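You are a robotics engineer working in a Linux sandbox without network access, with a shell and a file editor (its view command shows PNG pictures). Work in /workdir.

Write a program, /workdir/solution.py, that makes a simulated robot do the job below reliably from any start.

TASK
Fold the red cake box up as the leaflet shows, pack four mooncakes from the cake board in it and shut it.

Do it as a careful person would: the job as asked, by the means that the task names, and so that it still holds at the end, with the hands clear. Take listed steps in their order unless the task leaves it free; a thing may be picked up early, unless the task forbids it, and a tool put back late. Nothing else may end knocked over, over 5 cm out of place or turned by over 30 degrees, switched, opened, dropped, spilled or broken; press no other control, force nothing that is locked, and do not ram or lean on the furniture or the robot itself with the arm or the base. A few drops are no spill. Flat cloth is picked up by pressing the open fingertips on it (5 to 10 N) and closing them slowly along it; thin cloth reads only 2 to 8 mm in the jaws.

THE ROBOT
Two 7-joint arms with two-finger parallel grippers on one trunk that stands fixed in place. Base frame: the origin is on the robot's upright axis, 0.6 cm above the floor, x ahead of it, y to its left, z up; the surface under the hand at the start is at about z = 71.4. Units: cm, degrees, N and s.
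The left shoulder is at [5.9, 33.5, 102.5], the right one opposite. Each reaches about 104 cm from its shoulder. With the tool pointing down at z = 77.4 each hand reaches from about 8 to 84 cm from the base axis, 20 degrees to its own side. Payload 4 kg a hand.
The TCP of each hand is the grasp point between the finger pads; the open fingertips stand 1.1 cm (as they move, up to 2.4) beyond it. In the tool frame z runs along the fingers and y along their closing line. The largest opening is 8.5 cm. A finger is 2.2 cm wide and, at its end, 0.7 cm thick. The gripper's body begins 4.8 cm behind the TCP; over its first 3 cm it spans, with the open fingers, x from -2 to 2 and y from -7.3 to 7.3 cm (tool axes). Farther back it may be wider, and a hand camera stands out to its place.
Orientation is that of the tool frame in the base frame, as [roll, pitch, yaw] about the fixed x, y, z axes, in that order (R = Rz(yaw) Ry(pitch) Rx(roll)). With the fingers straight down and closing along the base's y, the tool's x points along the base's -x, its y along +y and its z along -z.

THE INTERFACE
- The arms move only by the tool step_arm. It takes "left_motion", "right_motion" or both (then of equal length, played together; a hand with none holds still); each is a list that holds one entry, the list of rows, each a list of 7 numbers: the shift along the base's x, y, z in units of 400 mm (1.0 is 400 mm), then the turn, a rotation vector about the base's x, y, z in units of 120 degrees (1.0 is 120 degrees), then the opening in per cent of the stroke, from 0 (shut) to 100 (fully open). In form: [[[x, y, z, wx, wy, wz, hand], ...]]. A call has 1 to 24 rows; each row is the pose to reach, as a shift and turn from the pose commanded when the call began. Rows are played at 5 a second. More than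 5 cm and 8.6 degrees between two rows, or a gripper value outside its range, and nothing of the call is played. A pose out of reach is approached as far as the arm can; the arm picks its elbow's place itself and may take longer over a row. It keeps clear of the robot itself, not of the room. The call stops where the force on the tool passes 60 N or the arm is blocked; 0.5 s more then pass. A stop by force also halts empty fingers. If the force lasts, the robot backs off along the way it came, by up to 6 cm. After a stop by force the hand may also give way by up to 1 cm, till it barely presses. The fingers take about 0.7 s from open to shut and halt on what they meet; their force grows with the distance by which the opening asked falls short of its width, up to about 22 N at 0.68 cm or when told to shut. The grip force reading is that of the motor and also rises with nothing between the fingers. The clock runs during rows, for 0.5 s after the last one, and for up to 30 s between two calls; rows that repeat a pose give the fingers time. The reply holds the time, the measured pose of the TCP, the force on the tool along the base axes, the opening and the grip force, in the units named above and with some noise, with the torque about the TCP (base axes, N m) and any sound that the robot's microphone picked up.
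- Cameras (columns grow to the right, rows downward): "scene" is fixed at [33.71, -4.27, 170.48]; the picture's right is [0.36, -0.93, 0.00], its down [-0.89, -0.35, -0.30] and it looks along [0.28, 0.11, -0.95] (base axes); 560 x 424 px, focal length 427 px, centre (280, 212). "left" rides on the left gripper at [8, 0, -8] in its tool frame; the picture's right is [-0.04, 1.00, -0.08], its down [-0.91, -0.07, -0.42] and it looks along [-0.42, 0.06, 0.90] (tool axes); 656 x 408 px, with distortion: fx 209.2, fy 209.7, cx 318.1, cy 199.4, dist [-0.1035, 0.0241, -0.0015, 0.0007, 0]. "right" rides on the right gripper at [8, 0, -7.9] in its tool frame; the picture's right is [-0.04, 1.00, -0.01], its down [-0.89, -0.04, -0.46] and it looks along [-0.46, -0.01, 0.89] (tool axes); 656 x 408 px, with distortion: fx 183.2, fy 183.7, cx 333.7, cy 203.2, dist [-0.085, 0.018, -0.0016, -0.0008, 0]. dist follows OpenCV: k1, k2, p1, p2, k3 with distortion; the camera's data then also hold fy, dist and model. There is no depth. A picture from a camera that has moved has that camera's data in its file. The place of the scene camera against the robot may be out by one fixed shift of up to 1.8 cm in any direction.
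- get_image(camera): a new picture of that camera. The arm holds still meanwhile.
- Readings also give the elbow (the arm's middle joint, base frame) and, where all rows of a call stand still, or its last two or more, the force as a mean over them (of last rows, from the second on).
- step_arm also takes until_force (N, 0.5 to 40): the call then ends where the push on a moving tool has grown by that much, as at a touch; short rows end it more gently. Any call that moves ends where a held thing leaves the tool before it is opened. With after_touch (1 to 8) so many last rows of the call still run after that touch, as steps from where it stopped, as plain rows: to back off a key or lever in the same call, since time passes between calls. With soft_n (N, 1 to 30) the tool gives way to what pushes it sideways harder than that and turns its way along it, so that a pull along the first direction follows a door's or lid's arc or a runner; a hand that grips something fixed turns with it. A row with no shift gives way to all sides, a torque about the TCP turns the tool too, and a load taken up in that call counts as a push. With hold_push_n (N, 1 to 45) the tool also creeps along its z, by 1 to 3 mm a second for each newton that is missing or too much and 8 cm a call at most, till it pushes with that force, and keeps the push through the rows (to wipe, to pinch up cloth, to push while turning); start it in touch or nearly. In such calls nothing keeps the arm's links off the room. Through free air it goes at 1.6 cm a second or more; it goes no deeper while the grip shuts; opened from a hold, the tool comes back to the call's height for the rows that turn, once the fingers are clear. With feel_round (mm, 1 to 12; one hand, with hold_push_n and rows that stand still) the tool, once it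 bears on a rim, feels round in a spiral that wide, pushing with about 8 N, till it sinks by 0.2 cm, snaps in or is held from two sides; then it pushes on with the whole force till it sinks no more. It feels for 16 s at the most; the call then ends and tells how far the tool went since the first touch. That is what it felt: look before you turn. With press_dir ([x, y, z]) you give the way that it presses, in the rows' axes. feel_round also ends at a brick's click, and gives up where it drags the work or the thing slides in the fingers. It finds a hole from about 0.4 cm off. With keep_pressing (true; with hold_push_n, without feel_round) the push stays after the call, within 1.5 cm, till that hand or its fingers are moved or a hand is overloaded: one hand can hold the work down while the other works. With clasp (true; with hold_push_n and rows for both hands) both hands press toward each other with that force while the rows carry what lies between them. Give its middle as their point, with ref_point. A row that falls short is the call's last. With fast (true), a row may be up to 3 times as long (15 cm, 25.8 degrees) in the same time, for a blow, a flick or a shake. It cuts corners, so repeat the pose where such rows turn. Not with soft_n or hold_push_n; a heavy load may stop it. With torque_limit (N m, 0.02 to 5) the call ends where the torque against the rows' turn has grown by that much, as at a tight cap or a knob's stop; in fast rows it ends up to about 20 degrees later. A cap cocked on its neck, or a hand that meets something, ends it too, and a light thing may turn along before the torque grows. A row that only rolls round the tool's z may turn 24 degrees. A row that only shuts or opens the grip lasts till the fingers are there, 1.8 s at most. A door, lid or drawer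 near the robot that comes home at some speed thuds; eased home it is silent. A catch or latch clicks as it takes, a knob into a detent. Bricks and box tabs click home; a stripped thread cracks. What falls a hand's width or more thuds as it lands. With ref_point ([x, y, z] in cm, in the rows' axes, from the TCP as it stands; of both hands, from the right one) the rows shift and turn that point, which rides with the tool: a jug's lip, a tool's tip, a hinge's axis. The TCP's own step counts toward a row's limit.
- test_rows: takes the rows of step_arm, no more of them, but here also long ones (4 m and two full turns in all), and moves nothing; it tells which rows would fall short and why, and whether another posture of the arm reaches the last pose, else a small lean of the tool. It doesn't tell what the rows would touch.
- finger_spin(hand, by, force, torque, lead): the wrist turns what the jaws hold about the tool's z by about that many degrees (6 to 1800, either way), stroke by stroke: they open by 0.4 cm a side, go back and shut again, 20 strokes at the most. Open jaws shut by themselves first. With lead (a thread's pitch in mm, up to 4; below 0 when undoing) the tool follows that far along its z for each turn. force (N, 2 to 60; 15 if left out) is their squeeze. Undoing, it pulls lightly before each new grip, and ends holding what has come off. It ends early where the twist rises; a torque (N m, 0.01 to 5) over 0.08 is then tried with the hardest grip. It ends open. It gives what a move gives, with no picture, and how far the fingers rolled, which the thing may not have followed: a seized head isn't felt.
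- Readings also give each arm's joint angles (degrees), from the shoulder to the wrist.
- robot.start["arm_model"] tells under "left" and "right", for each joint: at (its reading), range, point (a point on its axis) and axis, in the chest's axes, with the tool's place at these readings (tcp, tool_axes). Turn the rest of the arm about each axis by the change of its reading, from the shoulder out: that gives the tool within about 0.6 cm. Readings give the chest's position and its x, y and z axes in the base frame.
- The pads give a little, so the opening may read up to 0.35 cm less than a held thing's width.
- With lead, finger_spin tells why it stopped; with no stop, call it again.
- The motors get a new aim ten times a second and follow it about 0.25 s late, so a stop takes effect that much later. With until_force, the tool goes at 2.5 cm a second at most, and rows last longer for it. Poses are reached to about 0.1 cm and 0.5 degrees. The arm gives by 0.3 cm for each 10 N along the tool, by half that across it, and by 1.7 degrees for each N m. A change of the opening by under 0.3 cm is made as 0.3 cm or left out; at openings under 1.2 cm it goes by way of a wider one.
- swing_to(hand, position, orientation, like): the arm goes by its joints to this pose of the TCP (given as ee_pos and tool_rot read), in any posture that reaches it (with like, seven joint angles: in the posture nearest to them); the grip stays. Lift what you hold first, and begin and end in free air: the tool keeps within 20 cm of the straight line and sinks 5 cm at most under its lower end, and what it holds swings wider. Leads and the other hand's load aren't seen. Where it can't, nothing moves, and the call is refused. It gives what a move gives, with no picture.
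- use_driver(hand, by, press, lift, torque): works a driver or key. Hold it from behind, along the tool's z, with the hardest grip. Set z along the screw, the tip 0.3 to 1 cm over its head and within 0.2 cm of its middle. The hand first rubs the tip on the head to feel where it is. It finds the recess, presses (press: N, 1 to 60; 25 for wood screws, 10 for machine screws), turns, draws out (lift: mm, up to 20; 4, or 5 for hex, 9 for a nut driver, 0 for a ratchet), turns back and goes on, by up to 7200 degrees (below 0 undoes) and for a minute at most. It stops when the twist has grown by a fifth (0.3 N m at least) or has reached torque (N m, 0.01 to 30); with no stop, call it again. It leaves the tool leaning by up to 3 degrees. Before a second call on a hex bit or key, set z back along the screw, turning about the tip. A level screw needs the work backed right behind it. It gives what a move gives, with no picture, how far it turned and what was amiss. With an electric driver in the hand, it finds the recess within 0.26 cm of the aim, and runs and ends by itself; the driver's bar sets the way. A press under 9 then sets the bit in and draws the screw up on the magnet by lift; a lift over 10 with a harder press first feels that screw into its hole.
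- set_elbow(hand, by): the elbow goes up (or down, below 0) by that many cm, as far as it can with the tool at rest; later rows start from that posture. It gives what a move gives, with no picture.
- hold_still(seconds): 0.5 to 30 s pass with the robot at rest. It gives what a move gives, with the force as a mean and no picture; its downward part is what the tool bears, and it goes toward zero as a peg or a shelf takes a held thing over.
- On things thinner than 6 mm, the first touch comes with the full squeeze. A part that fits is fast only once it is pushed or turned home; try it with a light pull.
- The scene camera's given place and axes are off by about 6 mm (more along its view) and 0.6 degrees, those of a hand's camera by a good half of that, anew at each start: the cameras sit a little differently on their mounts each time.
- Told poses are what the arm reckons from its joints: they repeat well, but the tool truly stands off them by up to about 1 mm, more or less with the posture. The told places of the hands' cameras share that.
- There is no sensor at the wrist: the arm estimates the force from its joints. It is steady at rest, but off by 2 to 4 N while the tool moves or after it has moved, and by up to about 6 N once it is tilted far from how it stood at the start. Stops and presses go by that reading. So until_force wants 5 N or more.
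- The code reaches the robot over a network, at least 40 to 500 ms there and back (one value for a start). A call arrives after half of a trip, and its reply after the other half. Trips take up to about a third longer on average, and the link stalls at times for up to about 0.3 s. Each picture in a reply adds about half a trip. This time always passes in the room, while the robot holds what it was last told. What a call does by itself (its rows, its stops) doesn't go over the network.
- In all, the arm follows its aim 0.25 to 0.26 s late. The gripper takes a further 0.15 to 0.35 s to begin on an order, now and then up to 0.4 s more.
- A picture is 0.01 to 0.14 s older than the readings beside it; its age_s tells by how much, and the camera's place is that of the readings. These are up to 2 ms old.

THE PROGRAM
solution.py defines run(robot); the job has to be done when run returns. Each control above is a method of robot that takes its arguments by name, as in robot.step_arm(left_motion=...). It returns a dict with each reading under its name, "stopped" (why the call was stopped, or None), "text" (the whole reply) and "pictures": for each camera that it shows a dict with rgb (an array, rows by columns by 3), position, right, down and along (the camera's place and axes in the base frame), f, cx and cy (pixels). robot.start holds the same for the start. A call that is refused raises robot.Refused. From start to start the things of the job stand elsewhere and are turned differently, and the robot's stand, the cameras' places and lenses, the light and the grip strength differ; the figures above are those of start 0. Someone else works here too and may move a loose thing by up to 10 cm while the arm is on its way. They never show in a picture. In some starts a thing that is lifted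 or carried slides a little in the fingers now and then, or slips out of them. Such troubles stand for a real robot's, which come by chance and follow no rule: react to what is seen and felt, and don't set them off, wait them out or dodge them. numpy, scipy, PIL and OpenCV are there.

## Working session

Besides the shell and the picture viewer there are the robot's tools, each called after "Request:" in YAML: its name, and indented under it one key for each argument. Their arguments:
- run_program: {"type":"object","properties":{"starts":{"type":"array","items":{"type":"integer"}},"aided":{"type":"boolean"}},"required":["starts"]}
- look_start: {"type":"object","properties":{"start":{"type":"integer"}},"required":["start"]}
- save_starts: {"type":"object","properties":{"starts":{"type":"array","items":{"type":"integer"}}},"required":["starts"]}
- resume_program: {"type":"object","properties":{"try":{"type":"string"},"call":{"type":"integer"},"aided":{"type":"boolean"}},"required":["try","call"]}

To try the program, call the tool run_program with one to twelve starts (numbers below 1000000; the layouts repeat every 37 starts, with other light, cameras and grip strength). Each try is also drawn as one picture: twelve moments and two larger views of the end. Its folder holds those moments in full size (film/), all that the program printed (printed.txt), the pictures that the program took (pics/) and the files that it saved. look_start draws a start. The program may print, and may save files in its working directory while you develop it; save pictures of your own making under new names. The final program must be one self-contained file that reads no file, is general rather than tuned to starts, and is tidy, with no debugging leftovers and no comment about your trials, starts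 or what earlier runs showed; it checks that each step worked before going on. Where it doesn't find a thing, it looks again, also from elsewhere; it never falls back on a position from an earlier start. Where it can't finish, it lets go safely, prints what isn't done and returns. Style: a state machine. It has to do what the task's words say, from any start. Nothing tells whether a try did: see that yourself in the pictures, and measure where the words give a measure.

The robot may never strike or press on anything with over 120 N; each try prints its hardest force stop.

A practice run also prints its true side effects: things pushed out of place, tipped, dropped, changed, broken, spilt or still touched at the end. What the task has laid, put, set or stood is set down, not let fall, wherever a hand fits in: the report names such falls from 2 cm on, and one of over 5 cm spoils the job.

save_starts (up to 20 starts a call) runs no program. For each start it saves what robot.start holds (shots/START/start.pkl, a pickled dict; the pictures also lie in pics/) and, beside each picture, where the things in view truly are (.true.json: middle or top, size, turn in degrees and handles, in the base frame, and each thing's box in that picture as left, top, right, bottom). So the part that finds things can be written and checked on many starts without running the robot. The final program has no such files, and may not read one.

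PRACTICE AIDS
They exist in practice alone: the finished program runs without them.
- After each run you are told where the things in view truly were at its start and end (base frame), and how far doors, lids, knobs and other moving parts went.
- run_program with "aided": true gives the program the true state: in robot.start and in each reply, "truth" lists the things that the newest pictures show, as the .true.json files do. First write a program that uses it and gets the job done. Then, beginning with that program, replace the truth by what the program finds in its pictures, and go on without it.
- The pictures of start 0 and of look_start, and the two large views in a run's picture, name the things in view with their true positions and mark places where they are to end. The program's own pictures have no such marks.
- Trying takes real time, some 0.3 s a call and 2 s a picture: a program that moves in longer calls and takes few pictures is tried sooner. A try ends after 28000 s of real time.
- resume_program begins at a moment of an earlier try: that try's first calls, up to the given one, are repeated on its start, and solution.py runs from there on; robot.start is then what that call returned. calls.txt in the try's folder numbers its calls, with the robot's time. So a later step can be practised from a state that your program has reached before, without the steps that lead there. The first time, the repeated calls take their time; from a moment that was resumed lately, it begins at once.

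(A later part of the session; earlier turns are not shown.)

Request:
run_program:
  starts: [43,58,55]
  aided: true

```text
start 43: the program ran to its end; ended at 359 s after 294 calls; force stops 0; side effects: mooncake broken; mooncake broken; mooncake broken; mooncake broken; picture: runs/079_start43/film.png
truly, at the start (base frame, cm): red cake box middle [41.6, 7.5, 73.0], turned -85.0 degrees; mooncake middle [47.8, -14.3, 75.3], turned -154.0 degrees; red cake box inside top [41.7, 7.5, 73.2], turned -85.0 degrees; mooncake middle [45.4, -22.1, 75.3], turned 77.0 degrees; mooncake middle [54.1, -25.5, 75.3], turned -159.0 degrees; mooncake middle [56.1, -18.9, 75.3], turned -130.0 degrees; cake board middle [51.4, -20.3, 73.5], turned -97.0 degrees; red cake box left back ear middle [51.0, 18.1, 73.0], turned to 0.0 degrees (shut 90.0, open 0.0); red cake box back wall middle [51.9, 8.4, 73.0], turned to -0.0 degrees (shut 90.0, open 0.0); red cake box left lid wing middle [61.2, 18.0, 73.0], turned to 0.0 degrees (shut 90.0, open 0.0); red cake box left side middle [40.8, 17.3, 73.0], turned to 0.0 degrees (shut 90.0, open 0.0); red cake box lid middle [61.6, 9.2, 73.0], turned to 0.0 degrees (shut 90.0, open 0.0); red cake box right back ear middle [52.6, -1.4, 73.0], turned to 0.0 degrees (shut 90.0, open 0.0); red cake box right lid wing middle [62.7, 0.4, 73.0], turned to 0.0 degrees (shut 90.0, open 0.0); red cake box lid flap middle [70.9, 10.0, 73.0], turned to 0.0 degrees (shut 90.0, open 0.0); red cake box right side middle [42.4, -2.3, 73.0], turned to 0.0 degrees (shut 90.0, open 0.0)
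truly, at the end (base frame, cm): red cake box middle [41.6, 7.5, 73.0], turned -85.0 degrees; mooncake middle [47.8, -14.2, 75.3], turned -154.0 degrees; red cake box inside top [41.7, 7.5, 73.2], turned -85.0 degrees; mooncake middle [45.4, -22.1, 75.3], turned 76.0 degrees; mooncake middle [54.1, -25.5, 75.3], turned -159.0 degrees; mooncake middle [56.2, -19.1, 75.3], turned -114.0 degrees; cake board middle [51.4, -20.3, 73.5], turned -97.0 degrees; red cake box right back ear middle [52.6, -1.4, 73.0], turned to 0.0 degrees (shut 90.0, open 0.0); red cake box right lid wing middle [62.7, 0.4, 73.0], turned to 0.0 degrees (shut 90.0, open 0.0); red cake box right side middle [42.4, -2.3, 73.0], turned to 0.0 degrees (shut 90.0, open 0.0); red cake box back wall middle [51.9, 8.4, 73.0], turned to -0.0 degrees (shut 90.0, open 0.0); red cake box lid middle [61.6, 9.2, 73.0], turned to 0.0 degrees (shut 90.0, open 0.0); red cake box right front ear middle [31.9, -3.1, 73.0], turned to -0.0 degrees (shut 90.0, open 0.0); red cake box lid flap middle [70.9, 10.0, 73.0], turned to 0.0 degrees (shut 90.0, open 0.0); cake box leaflet middle [89.9, -7.2, 86.1], turned -96.0 degrees; red cake box left back ear middle [51.0, 18.1, 73.0], turned to 0.0 degrees (shut 90.0, open 0.0)
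truly, parts that move: red cake box left back ear turns from 90 (shut) to 0 (open) degrees: 0 at the start, 0 to 0 on the way, 0 at the end; red cake box back wall turns from 90 (shut) to 0 (open) degrees: -0 at the start, -0 to -0 on the way, -0 at the end; red cake box left lid wing turns from 90 (shut) to 0 (open) degrees: 0 at the start, 0 to 0 on the way, 0 at the end; red cake box left side turns from 90 (shut) to 0 (open) degrees: 0 at the start, 0 to 0 on the way, 0 at the end; red cake box lid turns from 90 (shut) to 0 (open) degrees: 0 at the start, 0 to 0 on the way, 0 at the end; red cake box right back ear turns from 90 (shut) to 0 (open) degrees: 0 at the start, 0 to 0 on the way, 0 at the end; red cake box right lid wing turns from 90 (shut) to 0 (open) degrees: 0 at the start, 0 to 0 on the way, 0 at the end; red cake box lid flap turns from 90 (shut) to 0 (open) degrees: 0 at the start, 0 to 0 on the way, 0 at the end

start 58: the program ran to its end; ended at 387 s after 284 calls; force stops 0; side effects: mooncake broken; mooncake broken; mooncake broken; picture: runs/079_start58/film.png
truly, at the start (base frame, cm): red cake box middle [53.5, 0.3, 71.7], turned -69.0 degrees; mooncake middle [49.8, -31.0, 74.1], turned 31.0 degrees; red cake box inside top [53.7, 0.4, 71.8], turned -69.0 degrees; mooncake middle [47.7, -20.6, 74.1], turned 11.0 degrees; mooncake middle [59.9, -28.0, 74.1], turned -124.0 degrees; mooncake middle [57.5, -21.7, 74.1], turned -175.0 degrees; red cake box front wall middle [43.9, -3.4, 71.7], turned to -0.0 degrees (shut 90.0, open 0.0); red cake box left front ear middle [40.2, 5.7, 71.7], turned to -0.0 degrees (shut 90.0, open 0.0); red cake box left side middle [50.0, 9.5, 71.7], turned to 0.0 degrees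 (shut 90.0, open 0.0); red cake box wall top middle [41.5, -4.3, 71.7], turned to -0.0 degrees (shut 90.0, open 0.0); red cake box inner wall middle [39.3, -5.2, 71.7], turned to 0.0 degrees (shut 90.0, open 0.0); red cake box right front ear middle [47.2, -12.6, 71.7], turned to -0.0 degrees (shut 90.0, open 0.0); red cake box right side middle [57.0, -8.8, 71.7], turned to 0.0 degrees (shut 90.0, open 0.0); red cake box left back ear middle [59.6, 13.1, 71.7], turned to 0.0 degrees (shut 90.0, open 0.0); red cake box back wall middle [63.1, 4.0, 71.7], turned to -0.0 degrees (shut 90.0, open 0.0); red cake box right back ear middle [66.6, -5.1, 71.7], turned to 0.0 degrees (shut 90.0, open 0.0)
truly, at the end (base frame, cm): red cake box middle [53.5, 0.3, 71.7], turned -69.0 degrees; mooncake middle [49.9, -31.0, 74.1], turned 30.0 degrees; red cake box inside top [53.7, 0.4, 71.8], turned -69.0 degrees; mooncake middle [47.8, -20.6, 74.1], turned 11.0 degrees; mooncake middle [59.9, -28.0, 74.1], turned -121.0 degrees; mooncake middle [57.5, -21.7, 74.1], turned -149.0 degrees; cake board middle [54.2, -24.4, 72.1], turned -88.0 degrees; red cake box right side middle [57.0, -8.8, 71.7], turned to 0.0 degrees (shut 90.0, open 0.0); red cake box right front ear middle [47.2, -12.6, 71.7], turned to -0.0 degrees (shut 90.0, open 0.0); red cake box right back ear middle [66.6, -5.1, 71.7], turned to 0.0 degrees (shut 90.0, open 0.0); red cake box front wall middle [43.9, -3.4, 71.7], turned to -0.0 degrees (shut 90.0, open 0.0); red cake box wall top middle [41.5, -4.3, 71.7], turned to -0.0 degrees (shut 90.0, open 0.0); red cake box inner wall middle [39.3, -5.2, 71.7], turned to 0.0 degrees (shut 90.0, open 0.0); red cake box back wall middle [63.1, 4.0, 71.7],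 turned to -0.0 degrees (shut 90.0, open 0.0); red cake box right lid wing middle [75.7, -0.6, 71.7], turned to 0.0 degrees (shut 90.0, open 0.0); red cake box left side middle [50.0, 9.5, 71.7], turned to 0.0 degrees (shut 90.0, open 0.0)
truly, parts that move: red cake box front wall turns from 90 (shut) to 0 (open) degrees: -0 at the start, -0 to -0 on the way, -0 at the end; red cake box left front ear turns from 90 (shut) to 0 (open) degrees: -0 at the start, -0 to -0 on the way, -0 at the end; red cake box left side turns from 90 (shut) to 0 (open) degrees: 0 at the start, 0 to 0 on the way, 0 at the end; red cake box wall top turns from 90 (shut) to 0 (open) degrees: -0 at the start, -0 to -0 on the way, -0 at the end; red cake box inner wall turns from 90 (shut) to 0 (open) degrees: 0 at the start, 0 to 0 on the way, 0 at the end; red cake box right front ear turns from 90 (shut) to 0 (open) degrees: -0 at the start, -0 to -0 on the way, -0 at the end; red cake box right side turns from 90 (shut) to 0 (open) degrees: 0 at the start, 0 to 0 on the way, 0 at the end; red cake box left back ear turns from 90 (shut) to 0 (open) degrees: 0 at the start, 0 to 0 on the way, 0 at the end

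start 55: the program ran to its end; ended at 555 s after 355 calls; force stops 0; side effects: mooncake broken; mooncake broken; mooncake broken; picture: runs/079_start55/film.png
truly, at the start (base frame, cm): red cake box middle [55.1, 5.8, 72.1], turned -116.0 degrees; mooncake middle [64.8, -29.5, 74.4], turned -26.0 degrees; red cake box inside top [55.2, 5.8, 72.3], turned -116.0 degrees; mooncake middle [53.8, -31.3, 74.4], turned 52.0 degrees; mooncake middle [61.1, -22.9, 74.4], turned 24.0 degrees; mooncake middle [51.8, -24.7, 74.4], turned 12.0 degrees; red cake box front wall middle [45.8, 10.5, 72.1], turned to -0.0 degrees (shut 90.0, open 0.0); red cake box left side middle [59.5, 14.6, 72.1], turned to 0.0 degrees (shut 90.0, open 0.0); red cake box wall top middle [43.6, 11.6, 72.1], turned to -0.0 degrees (shut 90.0, open 0.0); red cake box left front ear middle [50.0, 19.3, 72.1], turned to -0.0 degrees (shut 90.0, open 0.0); red cake box inner wall middle [41.4, 12.7, 72.1], turned to 0.0 degrees (shut 90.0, open 0.0); red cake box right side middle [50.7, -2.9, 72.1], turned to 0.0 degrees (shut 90.0, open 0.0); red cake box back wall middle [64.3, 1.2, 72.1], turned to -0.0 degrees (shut 90.0, open 0.0); red cake box right front ear middle [41.3, 1.8, 72.1], turned to -0.0 degrees (shut 90.0, open 0.0); red cake box left back ear middle [68.6, 10.0, 72.1], turned to 0.0 degrees (shut 90.0, open 0.0); red cake box right back ear middle [59.9, -7.5, 72.1], turned to 0.0 degrees (shut 90.0, open 0.0)
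truly, at the end (base frame, cm): red cake box middle [55.1, 5.8, 72.1], turned -116.0 degrees; mooncake middle [64.8, -29.5, 74.4], turned -26.0 degrees; red cake box inside top [55.2, 5.8, 72.3], turned -116.0 degrees; mooncake middle [53.7, -31.3, 74.4], turned 50.0 degrees; mooncake middle [61.1, -23.0, 74.4], turned 22.0 degrees; mooncake middle [51.7, -24.6, 74.4], turned 31.0 degrees; cake board middle [58.1, -27.1, 72.6], turned 9.0 degrees; red cake box right back ear middle [59.9, -7.5, 72.1], turned to 0.0 degrees (shut 90.0, open 0.0); red cake box right side middle [50.7, -2.9, 72.1], turned to 0.0 degrees (shut 90.0, open 0.0); red cake box right lid wing middle [69.4, -11.2, 72.1], turned to 0.0 degrees (shut 90.0, open 0.0); red cake box right front ear middle [41.3, 1.8, 72.1], turned to -0.0 degrees (shut 90.0, open 0.0); red cake box back wall middle [64.3, 1.2, 72.1], turned to -0.0 degrees (shut 90.0, open 0.0); red cake box lid middle [73.1, -3.1, 72.1], turned to 0.0 degrees (shut 90.0, open 0.0); red cake box lid flap middle [81.5, -7.3, 72.1], turned to 0.0 degrees (shut 90.0, open 0.0); red cake box left front ear middle [50.0, 19.3, 72.1], turned to -0.0 degrees (shut 90.0, open 0.0); red cake box front wall middle [45.8, 10.5, 72.1], turned to -0.0 degrees (shut 90.0, open 0.0)
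truly, parts that move: red cake box front wall turns from 90 (shut) to 0 (open) degrees: -0 at the start, -0 to -0 on the way, -0 at the end; red cake box left side turns from 90 (shut) to 0 (open) degrees: 0 at the start, 0 to 0 on the way, 0 at the end; red cake box wall top turns from 90 (shut) to 0 (open) degrees: -0 at the start, -0 to -0 on the way, -0 at the end; red cake box left front ear turns from 90 (shut) to 0 (open) degrees: -0 at the start, -0 to -0 on the way, -0 at the end; red cake box inner wall turns from 90 (shut) to 0 (open) degrees: 0 at the start, 0 to 0 on the way, 0 at the end; red cake box right side turns from 90 (shut) to 0 (open) degrees: 0 at the start, 0 to 0 on the way, 0 at the end; red cake box back wall turns from 90 (shut) to 0 (open) degrees: -0 at the start, -0 to -0 on the way, -0 at the end; red cake box right front ear turns from 90 (shut) to 0 (open) degrees: -0 at the start, -0 to -0 on the way, -0 at the end
```

```bash
cd /workdir && for d in runs/079_*; do echo "## $d"; grep -v '^ *$' $d/printed.txt | tail -n +2 | cut -c1-330; done
```

```text
## runs/079_start43
cake 0 4.9
 search 00+2/0.1 97+5/0.0 94+8/0.1 91-3/0.1 88+0/0.1 85+3/0.0 82-3/0.1 79+0/0.0 76+3/0.1 73+6/0.0 70-1/0.6
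 two +2/0.9>-10/4.5 -1/0.1>-3/3.2 +2/0.0>-7/3.5 +2/0.2>-3/2.5 +5/0.1>-3/3.0 +2/0.1>-7/3.6 +2/0.1>-7/4.0 -1/0.1>-7/3.8 -1/0.0>+0/2.3{4.46/2} +2/0.1>+0/0.1{3.96/0}
cake 1 4.9
 search 00+2/0.1 97+5/0.1 94+8/0.1 91-3/0.1 88+0/0.1 85+3/0.1 82-3/0.6
 two -3/0.6>-12/4.5 +6/0.1>-2/2.6 +6/0.1>-5/3.2 +3/0.1>+1/0.1
cake 2 4.9
 search 00+2/0.0 97+5/0.1 94-2/0.0 91+1/0.1 88+4/0.1 85+7/0.0 82+3/0.3 79+6/0.8
 two +6/0.3>-12/4.1 +0/0.1>+17/0.1{4.59/0}
cake 3 4.9
 spin 235.1 3.17 0.0 [56.09, -18.89, 77.16] ['fingers rolled: 6.0', 'strokes: 1']
 spin 241.8 3.17 0.0 [56.08, -18.88, 76.94] ['fingers rolled: 6.0', 'strokes: 1']
 spin 248.5 3.17 0.1 [56.07, -18.89, 76.99] ['fingers rolled: 6.0', 'strokes: 1']
 spin 255.8 3.17 0.1 [56.16, -18.97, 76.96] ['fingers rolled: -12.0', 'strokes: 1']
 spin 262.3 3.17 0.0 [56.09, -18.86, 76.97] ['fingers rolled: -12.0', 'strokes: 1']
 spin 269.5 3.14 0.2 [56.1, -18.91, 76.96] ['fingers rolled: -12.0', 'strokes: 1']
 search 00+5/0.0 97+8/0.0 94-2/0.1 91+1/0.0 88+4/0.1 85+0/0.1 82+3/0.1 79+6/0.1 76-4/0.0 73-1/0.0 70+2/0.0 67-2/0.0 64+1/0.1 61+4/0.0 58+7/0.0 55-3/0.0 52+0/0.1 49+3/0.1 46+0/0.1 43+3/0.1
## runs/079_start55
cake 0 4.9
 search 00+0/0.0 97+3/0.0 94-2/0.1 91+1/0.1 88+4/0.0 85+7/0.0 82+2/0.4 79+5/0.0 76+0/1.0
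 two +4/1.1>+3/0.9{4.44/1!} +0/0.1>+3/0.9 +4/0.1>+7/0.5 +4/0.1>+7/0.1
cake 1 4.9
 search 00+0/0.0 97+3/0.1 94-2/0.1 91+1/0.0 88+4/0.1 85+7/0.0 82-2/0.2 79+5/0.1 76+8/0.0 73+3/0.7
 two +7/0.5>+14/5.0 +7/0.8>+14/4.7 +7/0.8>+14/4.5 +3/0.9>+14/3.7 +7/0.6>+18/4.2 +7/0.6>+18/4.4 +7/0.3>+18/4.1 +7/0.9>+14/3.2 +7/0.6>+14/4.3 +7/0.6>+6/1.1{4.48/1!} +3/0.1>+6/0.2{4.12/14}
cake 2 4.9
 search 00-4/0.0 97-1/0.1 94+2/0.0 91+5/0.0 88+0/0.0 85+3/0.0 82+6/0.1 79+1/1.0
 two +1/0.1>+12/3.5 +5/0.2>+12/2.8 +1/0.1>+12/1.3{4.52/6} +1/0.1>+8/1.5 +5/0.0>+8/1.4 +5/0.2>+0/2.8 -3/0.1>+8/1.5 +5/0.1>+8/1.7 +5/0.1>+0/2.5 -3/0.1>+8/1.6 +5/0.1>+0/2.6 -3/0.1>+8/1.5
cake 3 4.9
 spin 404.1 5.32 0.0 [51.79, -24.69, 76.12] ['fingers rolled: 6.0', 'strokes: 1']
 spin 410.8 4.44 0.0 [51.8, -24.72, 75.99] ['fingers rolled: 6.0', 'strokes: 1']
 spin 417.7 4.28 0.0 [51.85, -24.67, 75.95] ['fingers rolled: 6.0', 'strokes: 1']
 spin 425.0 4.24 0.0 [51.74, -24.71, 75.98] ['fingers rolled: -12.0', 'strokes: 1']
 spin 432.0 4.04 0.2 [51.81, -24.67, 75.98] ['fingers rolled: -12.0', 'strokes: 1']
 spin 439.0 4.12 0.0 [51.81, -24.71, 75.98] ['fingers rolled: -12.0', 'strokes: 1']
 search 00+0/0.0 97+3/0.1 94-2/0.1 91+1/0.0 88+4/0.0 85+7/0.1 82-2/0.0 79+1/0.1 76+4/0.0 73-1/0.0 70+2/0.1 67+5/0.1 64-4/0.1 61-1/0.1 58+2/0.0 55+5/0.1 52+0/0.1 49+3/0.1 46+6/0.0 43-3/0.0
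## runs/079_start58
cake 0 4.8
 search 90+6/0.1 87-2/0.1 84+1/0.1 81+4/0.1 78-1/0.6
 two -1/0.4>-2/4.1 +7/0.0>-6/4.4 -1/0.4>+5/2.1 +3/0.2>+5/0.1{3.69/11}
cake 1 4.8
 search 90+2/0.1 87+5/0.1 84+1/0.0 81+4/0.0 78+7/0.1 75+2/0.6
 two +2/0.3>+1/4.4 +6/0.1>+1/2.4 -4/0.5>-3/3.1 +2/0.1>+12/0.1{3.65/8}
cake 2 4.8
 search 90-2/0.1 87+1/0.0 84+4/0.2 81-4/0.1 78-1/0.1 75+6/0.1 72-1/0.7
 two -1/1.1>+0/4.2 +5/0.1>+0/4.5 +5/0.1>-6/4.5 +5/0.1>-10/4.8 -1/0.1>+0/2.9 +5/0.1>-6/3.5 -1/0.1>+4/1.6 -1/0.0>-10/4.0 -1/0.1>+4/1.8 -1/0.0>-6/3.0{4.41/3} +5/0.1>-10/3.8 -1/0.0>+4/1.8
cake 3 4.8
 spin 258.0 3.15 0.1 [57.52, -21.74, 75.7] ['fingers rolled: 6.0', 'strokes: 1']
 spin 264.5 3.15 0.8 [57.49, -21.7, 75.68] ['fingers rolled: 6.0', 'strokes: 1']
 spin 271.4 2.93 0.1 [57.49, -21.65, 75.64] ['fingers rolled: 6.0', 'strokes: 1']
 spin 278.5 3.12 0.1 [57.51, -21.74, 75.76] ['fingers rolled: -12.0', 'strokes: 1']
 spin 285.4 2.93 0.1 [57.48, -21.69, 75.61] ['fingers rolled: -12.0', 'strokes: 1']
 spin 291.9 3.12 0.1 [57.51, -21.67, 75.69] ['fingers rolled: -12.0', 'strokes: 1']
 search 90+2/0.1 87+5/0.1 84+4/0.1 81+0/0.0 78+3/0.1 75+6/0.0 72-5/0.1 69-2/0.1 66+1/0.0 63+4/0.0 60+0/0.0 57+3/0.0 54+6/0.0 51-3/0.1 48+0/0.1 45+3/0.1 42-1/0.3 39+2/0.1 36+5/0.1 33-5/0.0
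```

```bash
cd /workdir && wc -l src/*.py && cat src/p7_pack.py
```

```text
  171 src/p0_base.py
  193 src/p1_vision.py
   57 src/p1_x_cakes.py
  118 src/p2_table.py
  206 src/p3_arms.py
  413 src/p5_job.py
  153 src/p6_lid.py
  137 src/p7_pack.py
   51 src/p8_run.py
  107 src/p9_dev.py
 1606 total
class Packing(Workplace):
    """The state that packs the cakes, one at a time, with the right hand."""

    SLOTS = vec((-3.2, 3.5), (3.2, 3.5), (-3.2, -2.95), (3.2, -2.95))
    WALLS = along_outline([(-7.5, -7.3), (7.5, -7.3), (7.5, 7.7), (-7.5, 7.7)], 0.5)[0]
    CAKE_LOOKOUTS = ((62, -18), (46, -24), (40, -8), (68, 2), (56, -32))
    GENTLE_GRIP, NOTCH = 2.2, 0.06
    sample_cake = None
    rounds = 0

    def in_box(self, point):
        return np.all(abs((point - self.box.origin) @ self.box.axes[:, :2]) < SIDE_X)

    def see_cakes(self):
        """The cakes that the right hand's camera shows, wherever they stand.

        One that is not clearly on the board gets a height that suits both board and table.
        """
        view, table_z = self.view(RIGHT), self.box['z']
        height = table_z + BOARD + CAKE_HEIGHT / 2
        self.sample_cake = self.sample_cake or next(iter(spot_cakes(view, height)), None)
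        if not self.sample_cake:
            return []
        board, cakes = np.median(self.sample_cake.surroundings, 0), []
        for patch in spot_cakes(view, height, self.sample_cake.colour):
            on_board = np.mean(np.linalg.norm(patch.surroundings - board, axis=1) < 0.15) > 0.45
            base = CARD if self.in_box(patch.place) else BOARD if on_board else 0.6 * BOARD
            cakes.append(measure_cake(view, vec(*patch.place[:2], table_z + base)))
        return cakes

    def search_cakes(self):
        for x, y in self.CAKE_LOOKOUTS:
            self.arms.travel(RIGHT, self.arms.reaching(RIGHT, vec(x, y, self.box['z'] + 22), upright(-X)))
            cakes = [cake for cake in self.see_cakes() if not self.in_box(cake.foot)]
            if cakes:
                return cakes
        raise Setback('there is no further cake in sight')

    def look_into_box(self):
        """The free slots, the cakes in the box, and those of them that are off the slots."""
        self.park(LEFT)
        box = self.look(LEFT)
        self.arms.travel(RIGHT, self.arms.reaching(RIGHT, box.point(4, 0, 17), upright(-box.ex)))
        cakes = [cake for cake in self.see_cakes() if self.in_box(cake.foot)]
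        slots = placed(self.SLOTS, box.pose)[0]
        distances = np.array([np.linalg.norm(slots - cake.foot[:2], axis=1) for cake in cakes]).reshape(-1, 4)
        seated = distances < 1.3
        return self.SLOTS[~seated.any(0)], cakes, [c for c, s in zip(cakes, seated.any(1)) if not s]

    def plan_grip(self, cake, cakes):
        """The awkwardness and rotation of the best grip on a cake: pads level, fingers clear."""
        rims = [other.foot[:2] + CAKE_RADIUS * ROUND for other in cakes if other is not cake]
        obstacles = np.vstack([placed(self.WALLS, self.box.pose)[0], *rims])

        def rated(azimuth):
            rotation = self.arms.in_reach(RIGHT, cake.foot + 9 * Z, upright(heading(azimuth)))
            fingers = cake.foot + np.outer((-1, 1), rotation[:, 1]) * (CAKE_RADIUS + 1.2)
            room = np.linalg.norm(fingers[:, None, :2] - obstacles, axis=-1).min()
            return max(2.8 - room, 0) ** 2 + (6 * rotation[2, 1]) ** 2 + abs(azimuth - 45) / 300, rotation

        return min(map(rated, range(-45, 136, 10)), key=first)

    def around(self, foot, rotation, gap):
        """The pose that has the pads on either side of a cake which stands at foot."""
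        return Pose(foot + CAKE_HEIGHT / 2 * Z + 0.5 * rotation[:, 2], rotation, gap)

    def take_cake(self, choice, cakes):
        """Close the fingers, little by little, on the one of choice that is the easiest to get at."""
        arms = self.arms
        cake = min(choice, key=lambda c: self.plan_grip(c, cakes)[0] + np.linalg.norm(c.foot - self.box.origin) / 40)
        for _ in range(TRIES):
            rotation, before = self.plan_grip(cake, cakes)[1], cake.foot
            arms.travel(RIGHT, self.around(before + 9 * Z, rotation, STROKE))
            cakes = self.see_cakes()
            require(cakes, 'the cake has gone')
            cake = min(cakes, key=lambda c: np.linalg.norm(c.foot - before))
            if np.linalg.norm(cake.foot - before) < 1.5:
                break
        else:
            raise Setback('the cake does not stay in its place')
        width = np.clip(2 * cake.radius + 0.65, 4.7, 5.5)
        arms.move(RIGHT, self.around(cake.foot - 5 * rotation[:, 2], rotation, width + 1.2), dwell=2)
        grip = self.around(cake.foot, rotation, width)
        arms.travel(RIGHT, grip.opened(width + 1.2), step=0.8)
        for gap in np.arange(width + 0.3, width - 1.3, -self.NOTCH):
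            arms.move(RIGHT, grip.opened(gap + 0.5), grip.opened(gap), dwell=2)
            if arms.squeeze(RIGHT) > self.GENTLE_GRIP:
                return cake
        raise Setback('there is no cake between the fingers')

    def carry_in(self, cake, slot):
        """Carry the cake low over the table, lift it over the wall and set it down in the slot."""
        arms = self.arms
        _, taken, gap = arms.aim[RIGHT]
        rotation = arms.in_reach(RIGHT, self.box.point(*slot, 4), upright(unit(self.box.ey - self.box.ex)))
        dip = CAKE_RADIUS * np.linalg.norm((rotation @ taken[2])[:2])

        def over(x, y, z, wider=0):
            return self.around(self.box.point(x, y, z), rotation, gap + wider)

        if self.in_box(cake.foot):
            arms.move(RIGHT, arms.aim[RIGHT].shifted(3.6 * Z), over(*slot, 4), step=1, carrying=True)
        else:
            lifted = self.around(vec(*cake.foot[:2], self.box['z'] + 4.8), taken, gap)
            arms.move(RIGHT, lifted, step=1, carrying=True)
            arms.move(RIGHT, over(13, slot[1], 4.8 + dip), step=2.5, carrying=True)
            before = self.look(LEFT).origin
            high = 5.3 + dip + before[2] + BOARD - cake.foot[2]
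            arms.move(RIGHT, over(11, slot[1], high), over(4, slot[1], high), over(*slot, high - 1),
                      step=2, carrying=True)
            require(np.linalg.norm(self.look(LEFT).origin - before) < 1.5, 'the box has been moved')
        arms.move(RIGHT, over(*slot, CARD - 0.1), step=0.6, dwell=1)
        arms.move(RIGHT, over(*slot, CARD - 0.1, 0.8), dwell=3)
        arms.move(RIGHT, arms.aim[RIGHT].shifted(-8 * rotation[:, 2]), step=1.5)

    def put_back(self, grip):
        above = (pose.shifted((self.box['z'] + 7 - pose.tip[2]) * Z) for pose in (self.arms.aim[RIGHT], grip))
        self.arms.move(RIGHT, *above, grip, step=1)

    def pack_cakes(self):
        free, inside, astray = self.look_into_box()
        if not len(free):
            return None
        self.rounds += 1
        require(self.rounds <= 3 * len(self.SLOTS), 'the cakes do not get into their places')
        cakes = inside if astray else self.search_cakes()
        cake = self.take_cake(astray or cakes, cakes)
        grip = self.arms.aim[RIGHT]
        try:
            self.carry_in(cake, free[0])
        except Setback as trouble:
            if not isinstance(trouble, Slipped):
                self.put_back(grip)
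            raise
        return AGAIN
```

```bash
cd /workdir && cat src/p1_x_cakes.py && cat src/p3_arms.py
```

```text
CAKE_RADIUS, CAKE_HEIGHT, BOARD = 2.5, 2.6, 1.2
ROUND = polar(np.arange(0, 360, 15)).T
Cake = collections.namedtuple('Cake', 'foot radius')
Patch = collections.namedtuple('Patch', 'place colour surroundings')


def spot_cakes(view, height, colour=None):
    """Find round patches of a cake's size at this height, the clearest first.

    With no colour given, a patch has to be golden brown against something pale.
    """
    span = np.arange(-36, 36, 0.4)
    cells = lattice(span, span, [0])[:, :, 0] + view.aimed_at(height)
    chroma = view.colours(view.chroma, cells)

    def ring(radius):
        return np.array([np.roll(chroma, step, (0, 1)) for step in np.round(ROUND * radius / 0.4).astype(int)])

    def unlike(a, b):
        return np.clip(np.linalg.norm(a - b, axis=-1) / 0.2 - 0.5, 0, 1)

    inner, outer = ring(1.6), ring(3.7)
    own = np.median(inner, 0)
    score = unlike(outer, own).mean(0) - unlike(inner, own).mean(0) / 3
    score -= ndimage.uniform_filter(1 - abs(sample(view.score, view.project(cells), order=0)), 18) / 2
    if colour is None:
        redder, bluer = np.moveaxis(own - outer, -1, 0)
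        pale = np.clip(np.minimum(redder, -2 * bluer - redder) / 0.2, 0, 1).mean(0)
        score -= np.maximum(0.8 - pale, 0) / 2
    else:
        score -= np.maximum(np.linalg.norm(own - colour, axis=-1) - 0.12, 0)
    score, found = np.nan_to_num(score), []
    while score.max() > 0.8:
        i, j = np.unravel_index(score.argmax(), score.shape)
        near = np.linalg.norm(cells - cells[i, j], axis=-1) < 4
        found.append(Patch(cells[near & (score > score[i, j] - 0.1)].mean(0), own[i, j], outer[:, i, j]))
        score[near] = 0
    return found


def measure_cake(view, foot):
    """Fit an upright cylinder to the outline of the cake that stands at about this place."""
    radius, steps = CAKE_RADIUS, np.arange(-1.2, 1.21, 0.05)
    spokes = np.column_stack([polar(np.arange(0, 360, 5)).T, np.zeros(72)])
    terms = np.column_stack([spokes[:, :2], np.ones(72)])
    for _ in range(3):
        rim = foot + radius * spokes
        rim[:, 2] += CAKE_HEIGHT * (((rim - view.eye) * spokes).sum(1) > 0)
        chroma = view.colours(view.chroma, rim[:, None] + steps[:, None] * spokes[:, None], 0)
        slope = np.linalg.norm(ndimage.gaussian_filter(chroma, (1, 2, 0), order=(0, 1, 0)), axis=-1)
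        offsets, weights = steps[(slope / (1 + steps ** 2)).argmax(1)], slope.max(1) / slope.max()
        shift = optimize.least_squares(lambda p: weights * (terms @ p - offsets), np.zeros(3),
                                       loss='soft_l1', f_scale=0.05).x
        foot, radius = foot + vec(*shift[:2], 0), radius + shift[2]
    return Cake(foot, radius)


# ---------------------------------------------------------------------------------- the arms

NEAR, REACH = 26, 70.5  # how near to the shoulder and how far from it the wrist may come
HAND_LENGTH = 31.0      # from the wrist to the TCP
FINGER_HALF = 1.1       # half the width of a finger
STROKE = 8.5


class Pose(collections.namedtuple('Pose', 'tip rotation gap', defaults=[0.0])):
    """A hand's pose, told by the point between its fingertips, and its opening."""

    @staticmethod
    def finger_length(gap):
        """How far the fingertips stand beyond the TCP; the fingers swing on links."""
        return np.sqrt(5.749 ** 2 - (gap / 2 - 0.55) ** 2) - 3.27

    @classmethod
    def by_corner(cls, point, rotation, side, gap=0.0):
        """The pose that has the fingertips' edge on the tool's +x or -x side at point."""
        return cls(point - side * FINGER_HALF * rotation[:, 0], rotation, gap)

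    @property
    def tcp(self):
        return self.tip - self.rotation[:, 2] * self.finger_length(self.gap)

    def shifted(self, by):
        return self._replace(tip=self.tip + by)

    def opened(self, gap):
        """The same TCP with another opening."""
        return Pose(self.tcp + self.rotation[:, 2] * self.finger_length(gap), self.rotation, gap)


def upright(camera_side):
    """The tool pointing down, with its camera to that side."""
    return np.column_stack([camera_side, np.cross(-Z, camera_side), -Z])


def leaning(rotation, toward, angle):
    return turn(np.cross(Z, toward), angle) @ rotation


def heading(angle):
    return vec(*polar(angle), 0)


def attitude(rotation):
    """A hand's rotation as its lean about x and y from pointing down, and its camera's azimuth."""
    axis = np.cross(-Z, rotation[:, 2]) + 1e-9 * X
    lean = np.degrees(np.arccos(np.clip(-rotation[2, 2], -1, 1)))
    camera_side = turn(axis, -lean) @ rotation[:, 0]
    return vec(*unit(axis)[:2] * lean, np.degrees(np.arctan2(camera_side[1], camera_side[0])))


def from_attitude(lean_x, lean_y, azimuth):
    return Rotation.from_rotvec((lean_x, lean_y, 0), degrees=True).as_matrix() @ upright(heading(azimuth))


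class Slipped(Setback):
    """What was carried has left the fingers."""


class OutOfReach(Setback):
    """An arm fell short of a pose."""


class Arms:
    """Moves the hands through poses and keeps track of what each was last told."""

    MIDDLE_AZIMUTH = {LEFT: 315, RIGHT: 45}     # with the last joint in the middle of its range
    ELBOW_OUT = [-15, 30, -45, 85, 20, 75, 145]

    def __init__(self, robot):
        self.robot = robot
        self.reply = start = robot.start
        self.clicks = 0
        self.aim = {h: Pose(None, None, min(start[h + '_finger_gap'], STROKE)) for h in OTHER}
        self.aim = {h: self.measured(h) for h in OTHER}
        self.shoulders = {h: start['chest position'] + start['arm_model'][h]['point'][1] @ vec(*start['chest axes'])
                          for h in OTHER}

    def measured(self, hand):
        rotation = Rotation.from_euler('xyz', self.reply[hand + '_tool_rot'], degrees=True).as_matrix()
        gap = self.aim[hand].gap
        return Pose(self.reply[hand + '_ee_pos'] + rotation[:, 2] * Pose.finger_length(gap), rotation, gap)

    def give(self, hand):
        """How far the hand is pushed off its aim; it gives about 1 cm for 20 N."""
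        return self.measured(hand).tcp - self.aim[hand].tcp

    def opening(self, hand):
        return self.reply[hand + '_finger_gap']

    def squeeze(self, hand):
        return self.reply[hand + '_grip_force']

    def strain(self, hand, point, rotation):
        """By how much the wrist would be too far from the shoulder, or too near to it."""
        wrist = point - rotation[:, 2] * (HAND_LENGTH + Pose.finger_length(0))
        distance = np.linalg.norm(wrist - self.shoulders[hand])
        return max(distance - REACH, NEAR - distance, 0)

    def in_reach(self, hand, point, rotation, axis=None):
        """The rotation, turned about axis by no more than the arm needs to reach the point."""
        if axis is None:
            axis = np.cross(Z, point - self.shoulders[hand])
        angles = np.radians(sorted(range(-45, 46), key=abs))
        options = Rotation.from_rotvec(np.outer(angles, unit(axis))).as_matrix() @ rotation
        return min(options, key=lambda r: self.strain(hand, point, r))

    def reaching(self, hand, point, rotation, side=0, axis=None):
        """A pose within reach that has the fingertips' middle, or an edge of them, at point."""
        return Pose.by_corner(point, self.in_reach(hand, point, rotation, axis), side)

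    def rows(self, hand, poses, step=4.0, least=1):
        """Poses from the hand's aim through the given ones, at most step apart."""
        rows, last = [], self.aim[hand]
        for pose in poses:
            start = last.opened(pose.gap)
            twist = Rotation.from_matrix(pose.rotation @ start.rotation.T).as_rotvec()
            way = max(np.linalg.norm(pose.tip - start.tip) / step, np.degrees(np.linalg.norm(twist)) / 8)
            count = max(least, int(np.ceil(way - 1e-6)))
            rows += [Pose(start.tip + (pose.tip - start.tip) * t,
                          Rotation.from_rotvec(twist * t).as_matrix() @ start.rotation, pose.gap)
                     for t in np.arange(1, count + 1) / count]
            last = pose
        return rows

    def encode(self, hand, pose):
        aim = self.aim[hand]
        twist = Rotation.from_matrix(pose.rotation @ aim.rotation.T).as_rotvec(degrees=True)
        return np.r_[(pose.tcp - aim.tcp) / 40, twist / 120, np.clip(pose.gap / STROKE, 0, 1) * 100].tolist()

    def play(self, paths, carrying=False, **options):
        """Play rows for one hand or both. With until_force, tell whether it ended at a touch."""
        while any(paths.values()):
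            count = min(24, max(map(len, paths.values())))
            batch = {h: (rows + rows[-1:] * count)[:count] for h, rows in paths.items() if rows}
            self.reply = self.robot.step_arm(
                **{h + '_motion': [[self.encode(h, row) for row in rows]] for h, rows in batch.items()}, **options)
            self.clicks += self.reply['text'].count('click')
            self.aim.update({h: rows[-1] for h, rows in batch.items()})
            stop = self.reply['stopped']
            if not stop and 'out of reach' not in self.reply['text']:
                paths = {h: rows[count:] for h, rows in paths.items()}
                continue
            row = re.search(r'row (\d+)', stop or '')
            played = int(np.clip(int(row.group(1)), 1, count)) if row else count
            self.aim.update({h: rows[played - 1] for h, rows in batch.items()})
            rest = {h: [self.aim[h], *paths.get(h, [])[played:]] for h in OTHER}
            self.aim.update({h: self.measured(h) for h in (OTHER if stop else batch)})
            if stop and 'left the tool' in stop:
                if carrying:
                    raise Slipped('it slipped out of the fingers')
                paths = {h: self.rows(h, poses) for h, poses in rest.items()}
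            elif stop and 'until_force' in options:
                return True
            else:
                raise Setback(stop) if stop else OutOfReach('a pose is out of reach')
        return False

    def move(self, hand, *poses, step=4.0, dwell=0, **options):
        return self.play({hand: self.rows(hand, poses + poses[-1:] * dwell, step)}, **options)

    def move_both(self, poses, count):
        """Move both hands, each to its pose, in the same rows."""
        self.play({hand: self.rows(hand, [pose], least=count) for hand, pose in poses.items()})

    def travel(self, hand, goal, *poses, step=4.0):
        """Move through free air, turning the wrist the way round that it can go."""
        start, middle = self.aim[hand], self.MIDDLE_AZIMUTH[hand]
        before, after = attitude(start.rotation), attitude(goal.rotation)
        by_joint = middle + SIGN[hand] * self.reply[hand + '_joint angles'][-1]
        before[2], after[2] = by_joint + wrap(before[2] - by_joint), middle + wrap(after[2] - middle)
        count = 1 + int(np.linalg.norm(after - before) / 30)
        way = [Pose(start.tip + (goal.tip - start.tip) * t, from_attitude(*before + (after - before) * t), goal.gap)
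               for t in np.arange(1, count) / count]
        poses = goal, *poses
        try:
            self.move(hand, *way, *poses, step=step)
        except OutOfReach:
            self.raise_elbow(hand)
            self.move(hand, *poses, step=step)
        if np.linalg.norm(self.give(hand)) > 0.18:
            self.aim[hand] = self.measured(hand)
            self.move(hand, poses[-1], step=step)
        require(np.linalg.norm(self.give(hand)) <= 0.35, f'something is in the way of the {hand} hand')

    def swing(self, hand, pose):
        """Go to a pose by the joints, so that the arm ends with its elbow out."""
        self.grip(hand, pose.gap)
        self.reply = self.robot.swing_to(
            hand=hand, position=pose.tcp.tolist(), like=self.ELBOW_OUT,
            orientation=Rotation.from_matrix(pose.rotation).as_euler('xyz', degrees=True).tolist())
        self.aim[hand] = self.measured(hand)

    def raise_elbow(self, hand):
        self.reply = self.robot.set_elbow(hand=hand, by=25)

    def grip(self, hand, gap, dwell=3):
        self.move(hand, self.aim[hand].opened(gap), dwell=dwell)

    def wait(self, seconds):
        self.reply = self.robot.hold_still(seconds=seconds)
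```

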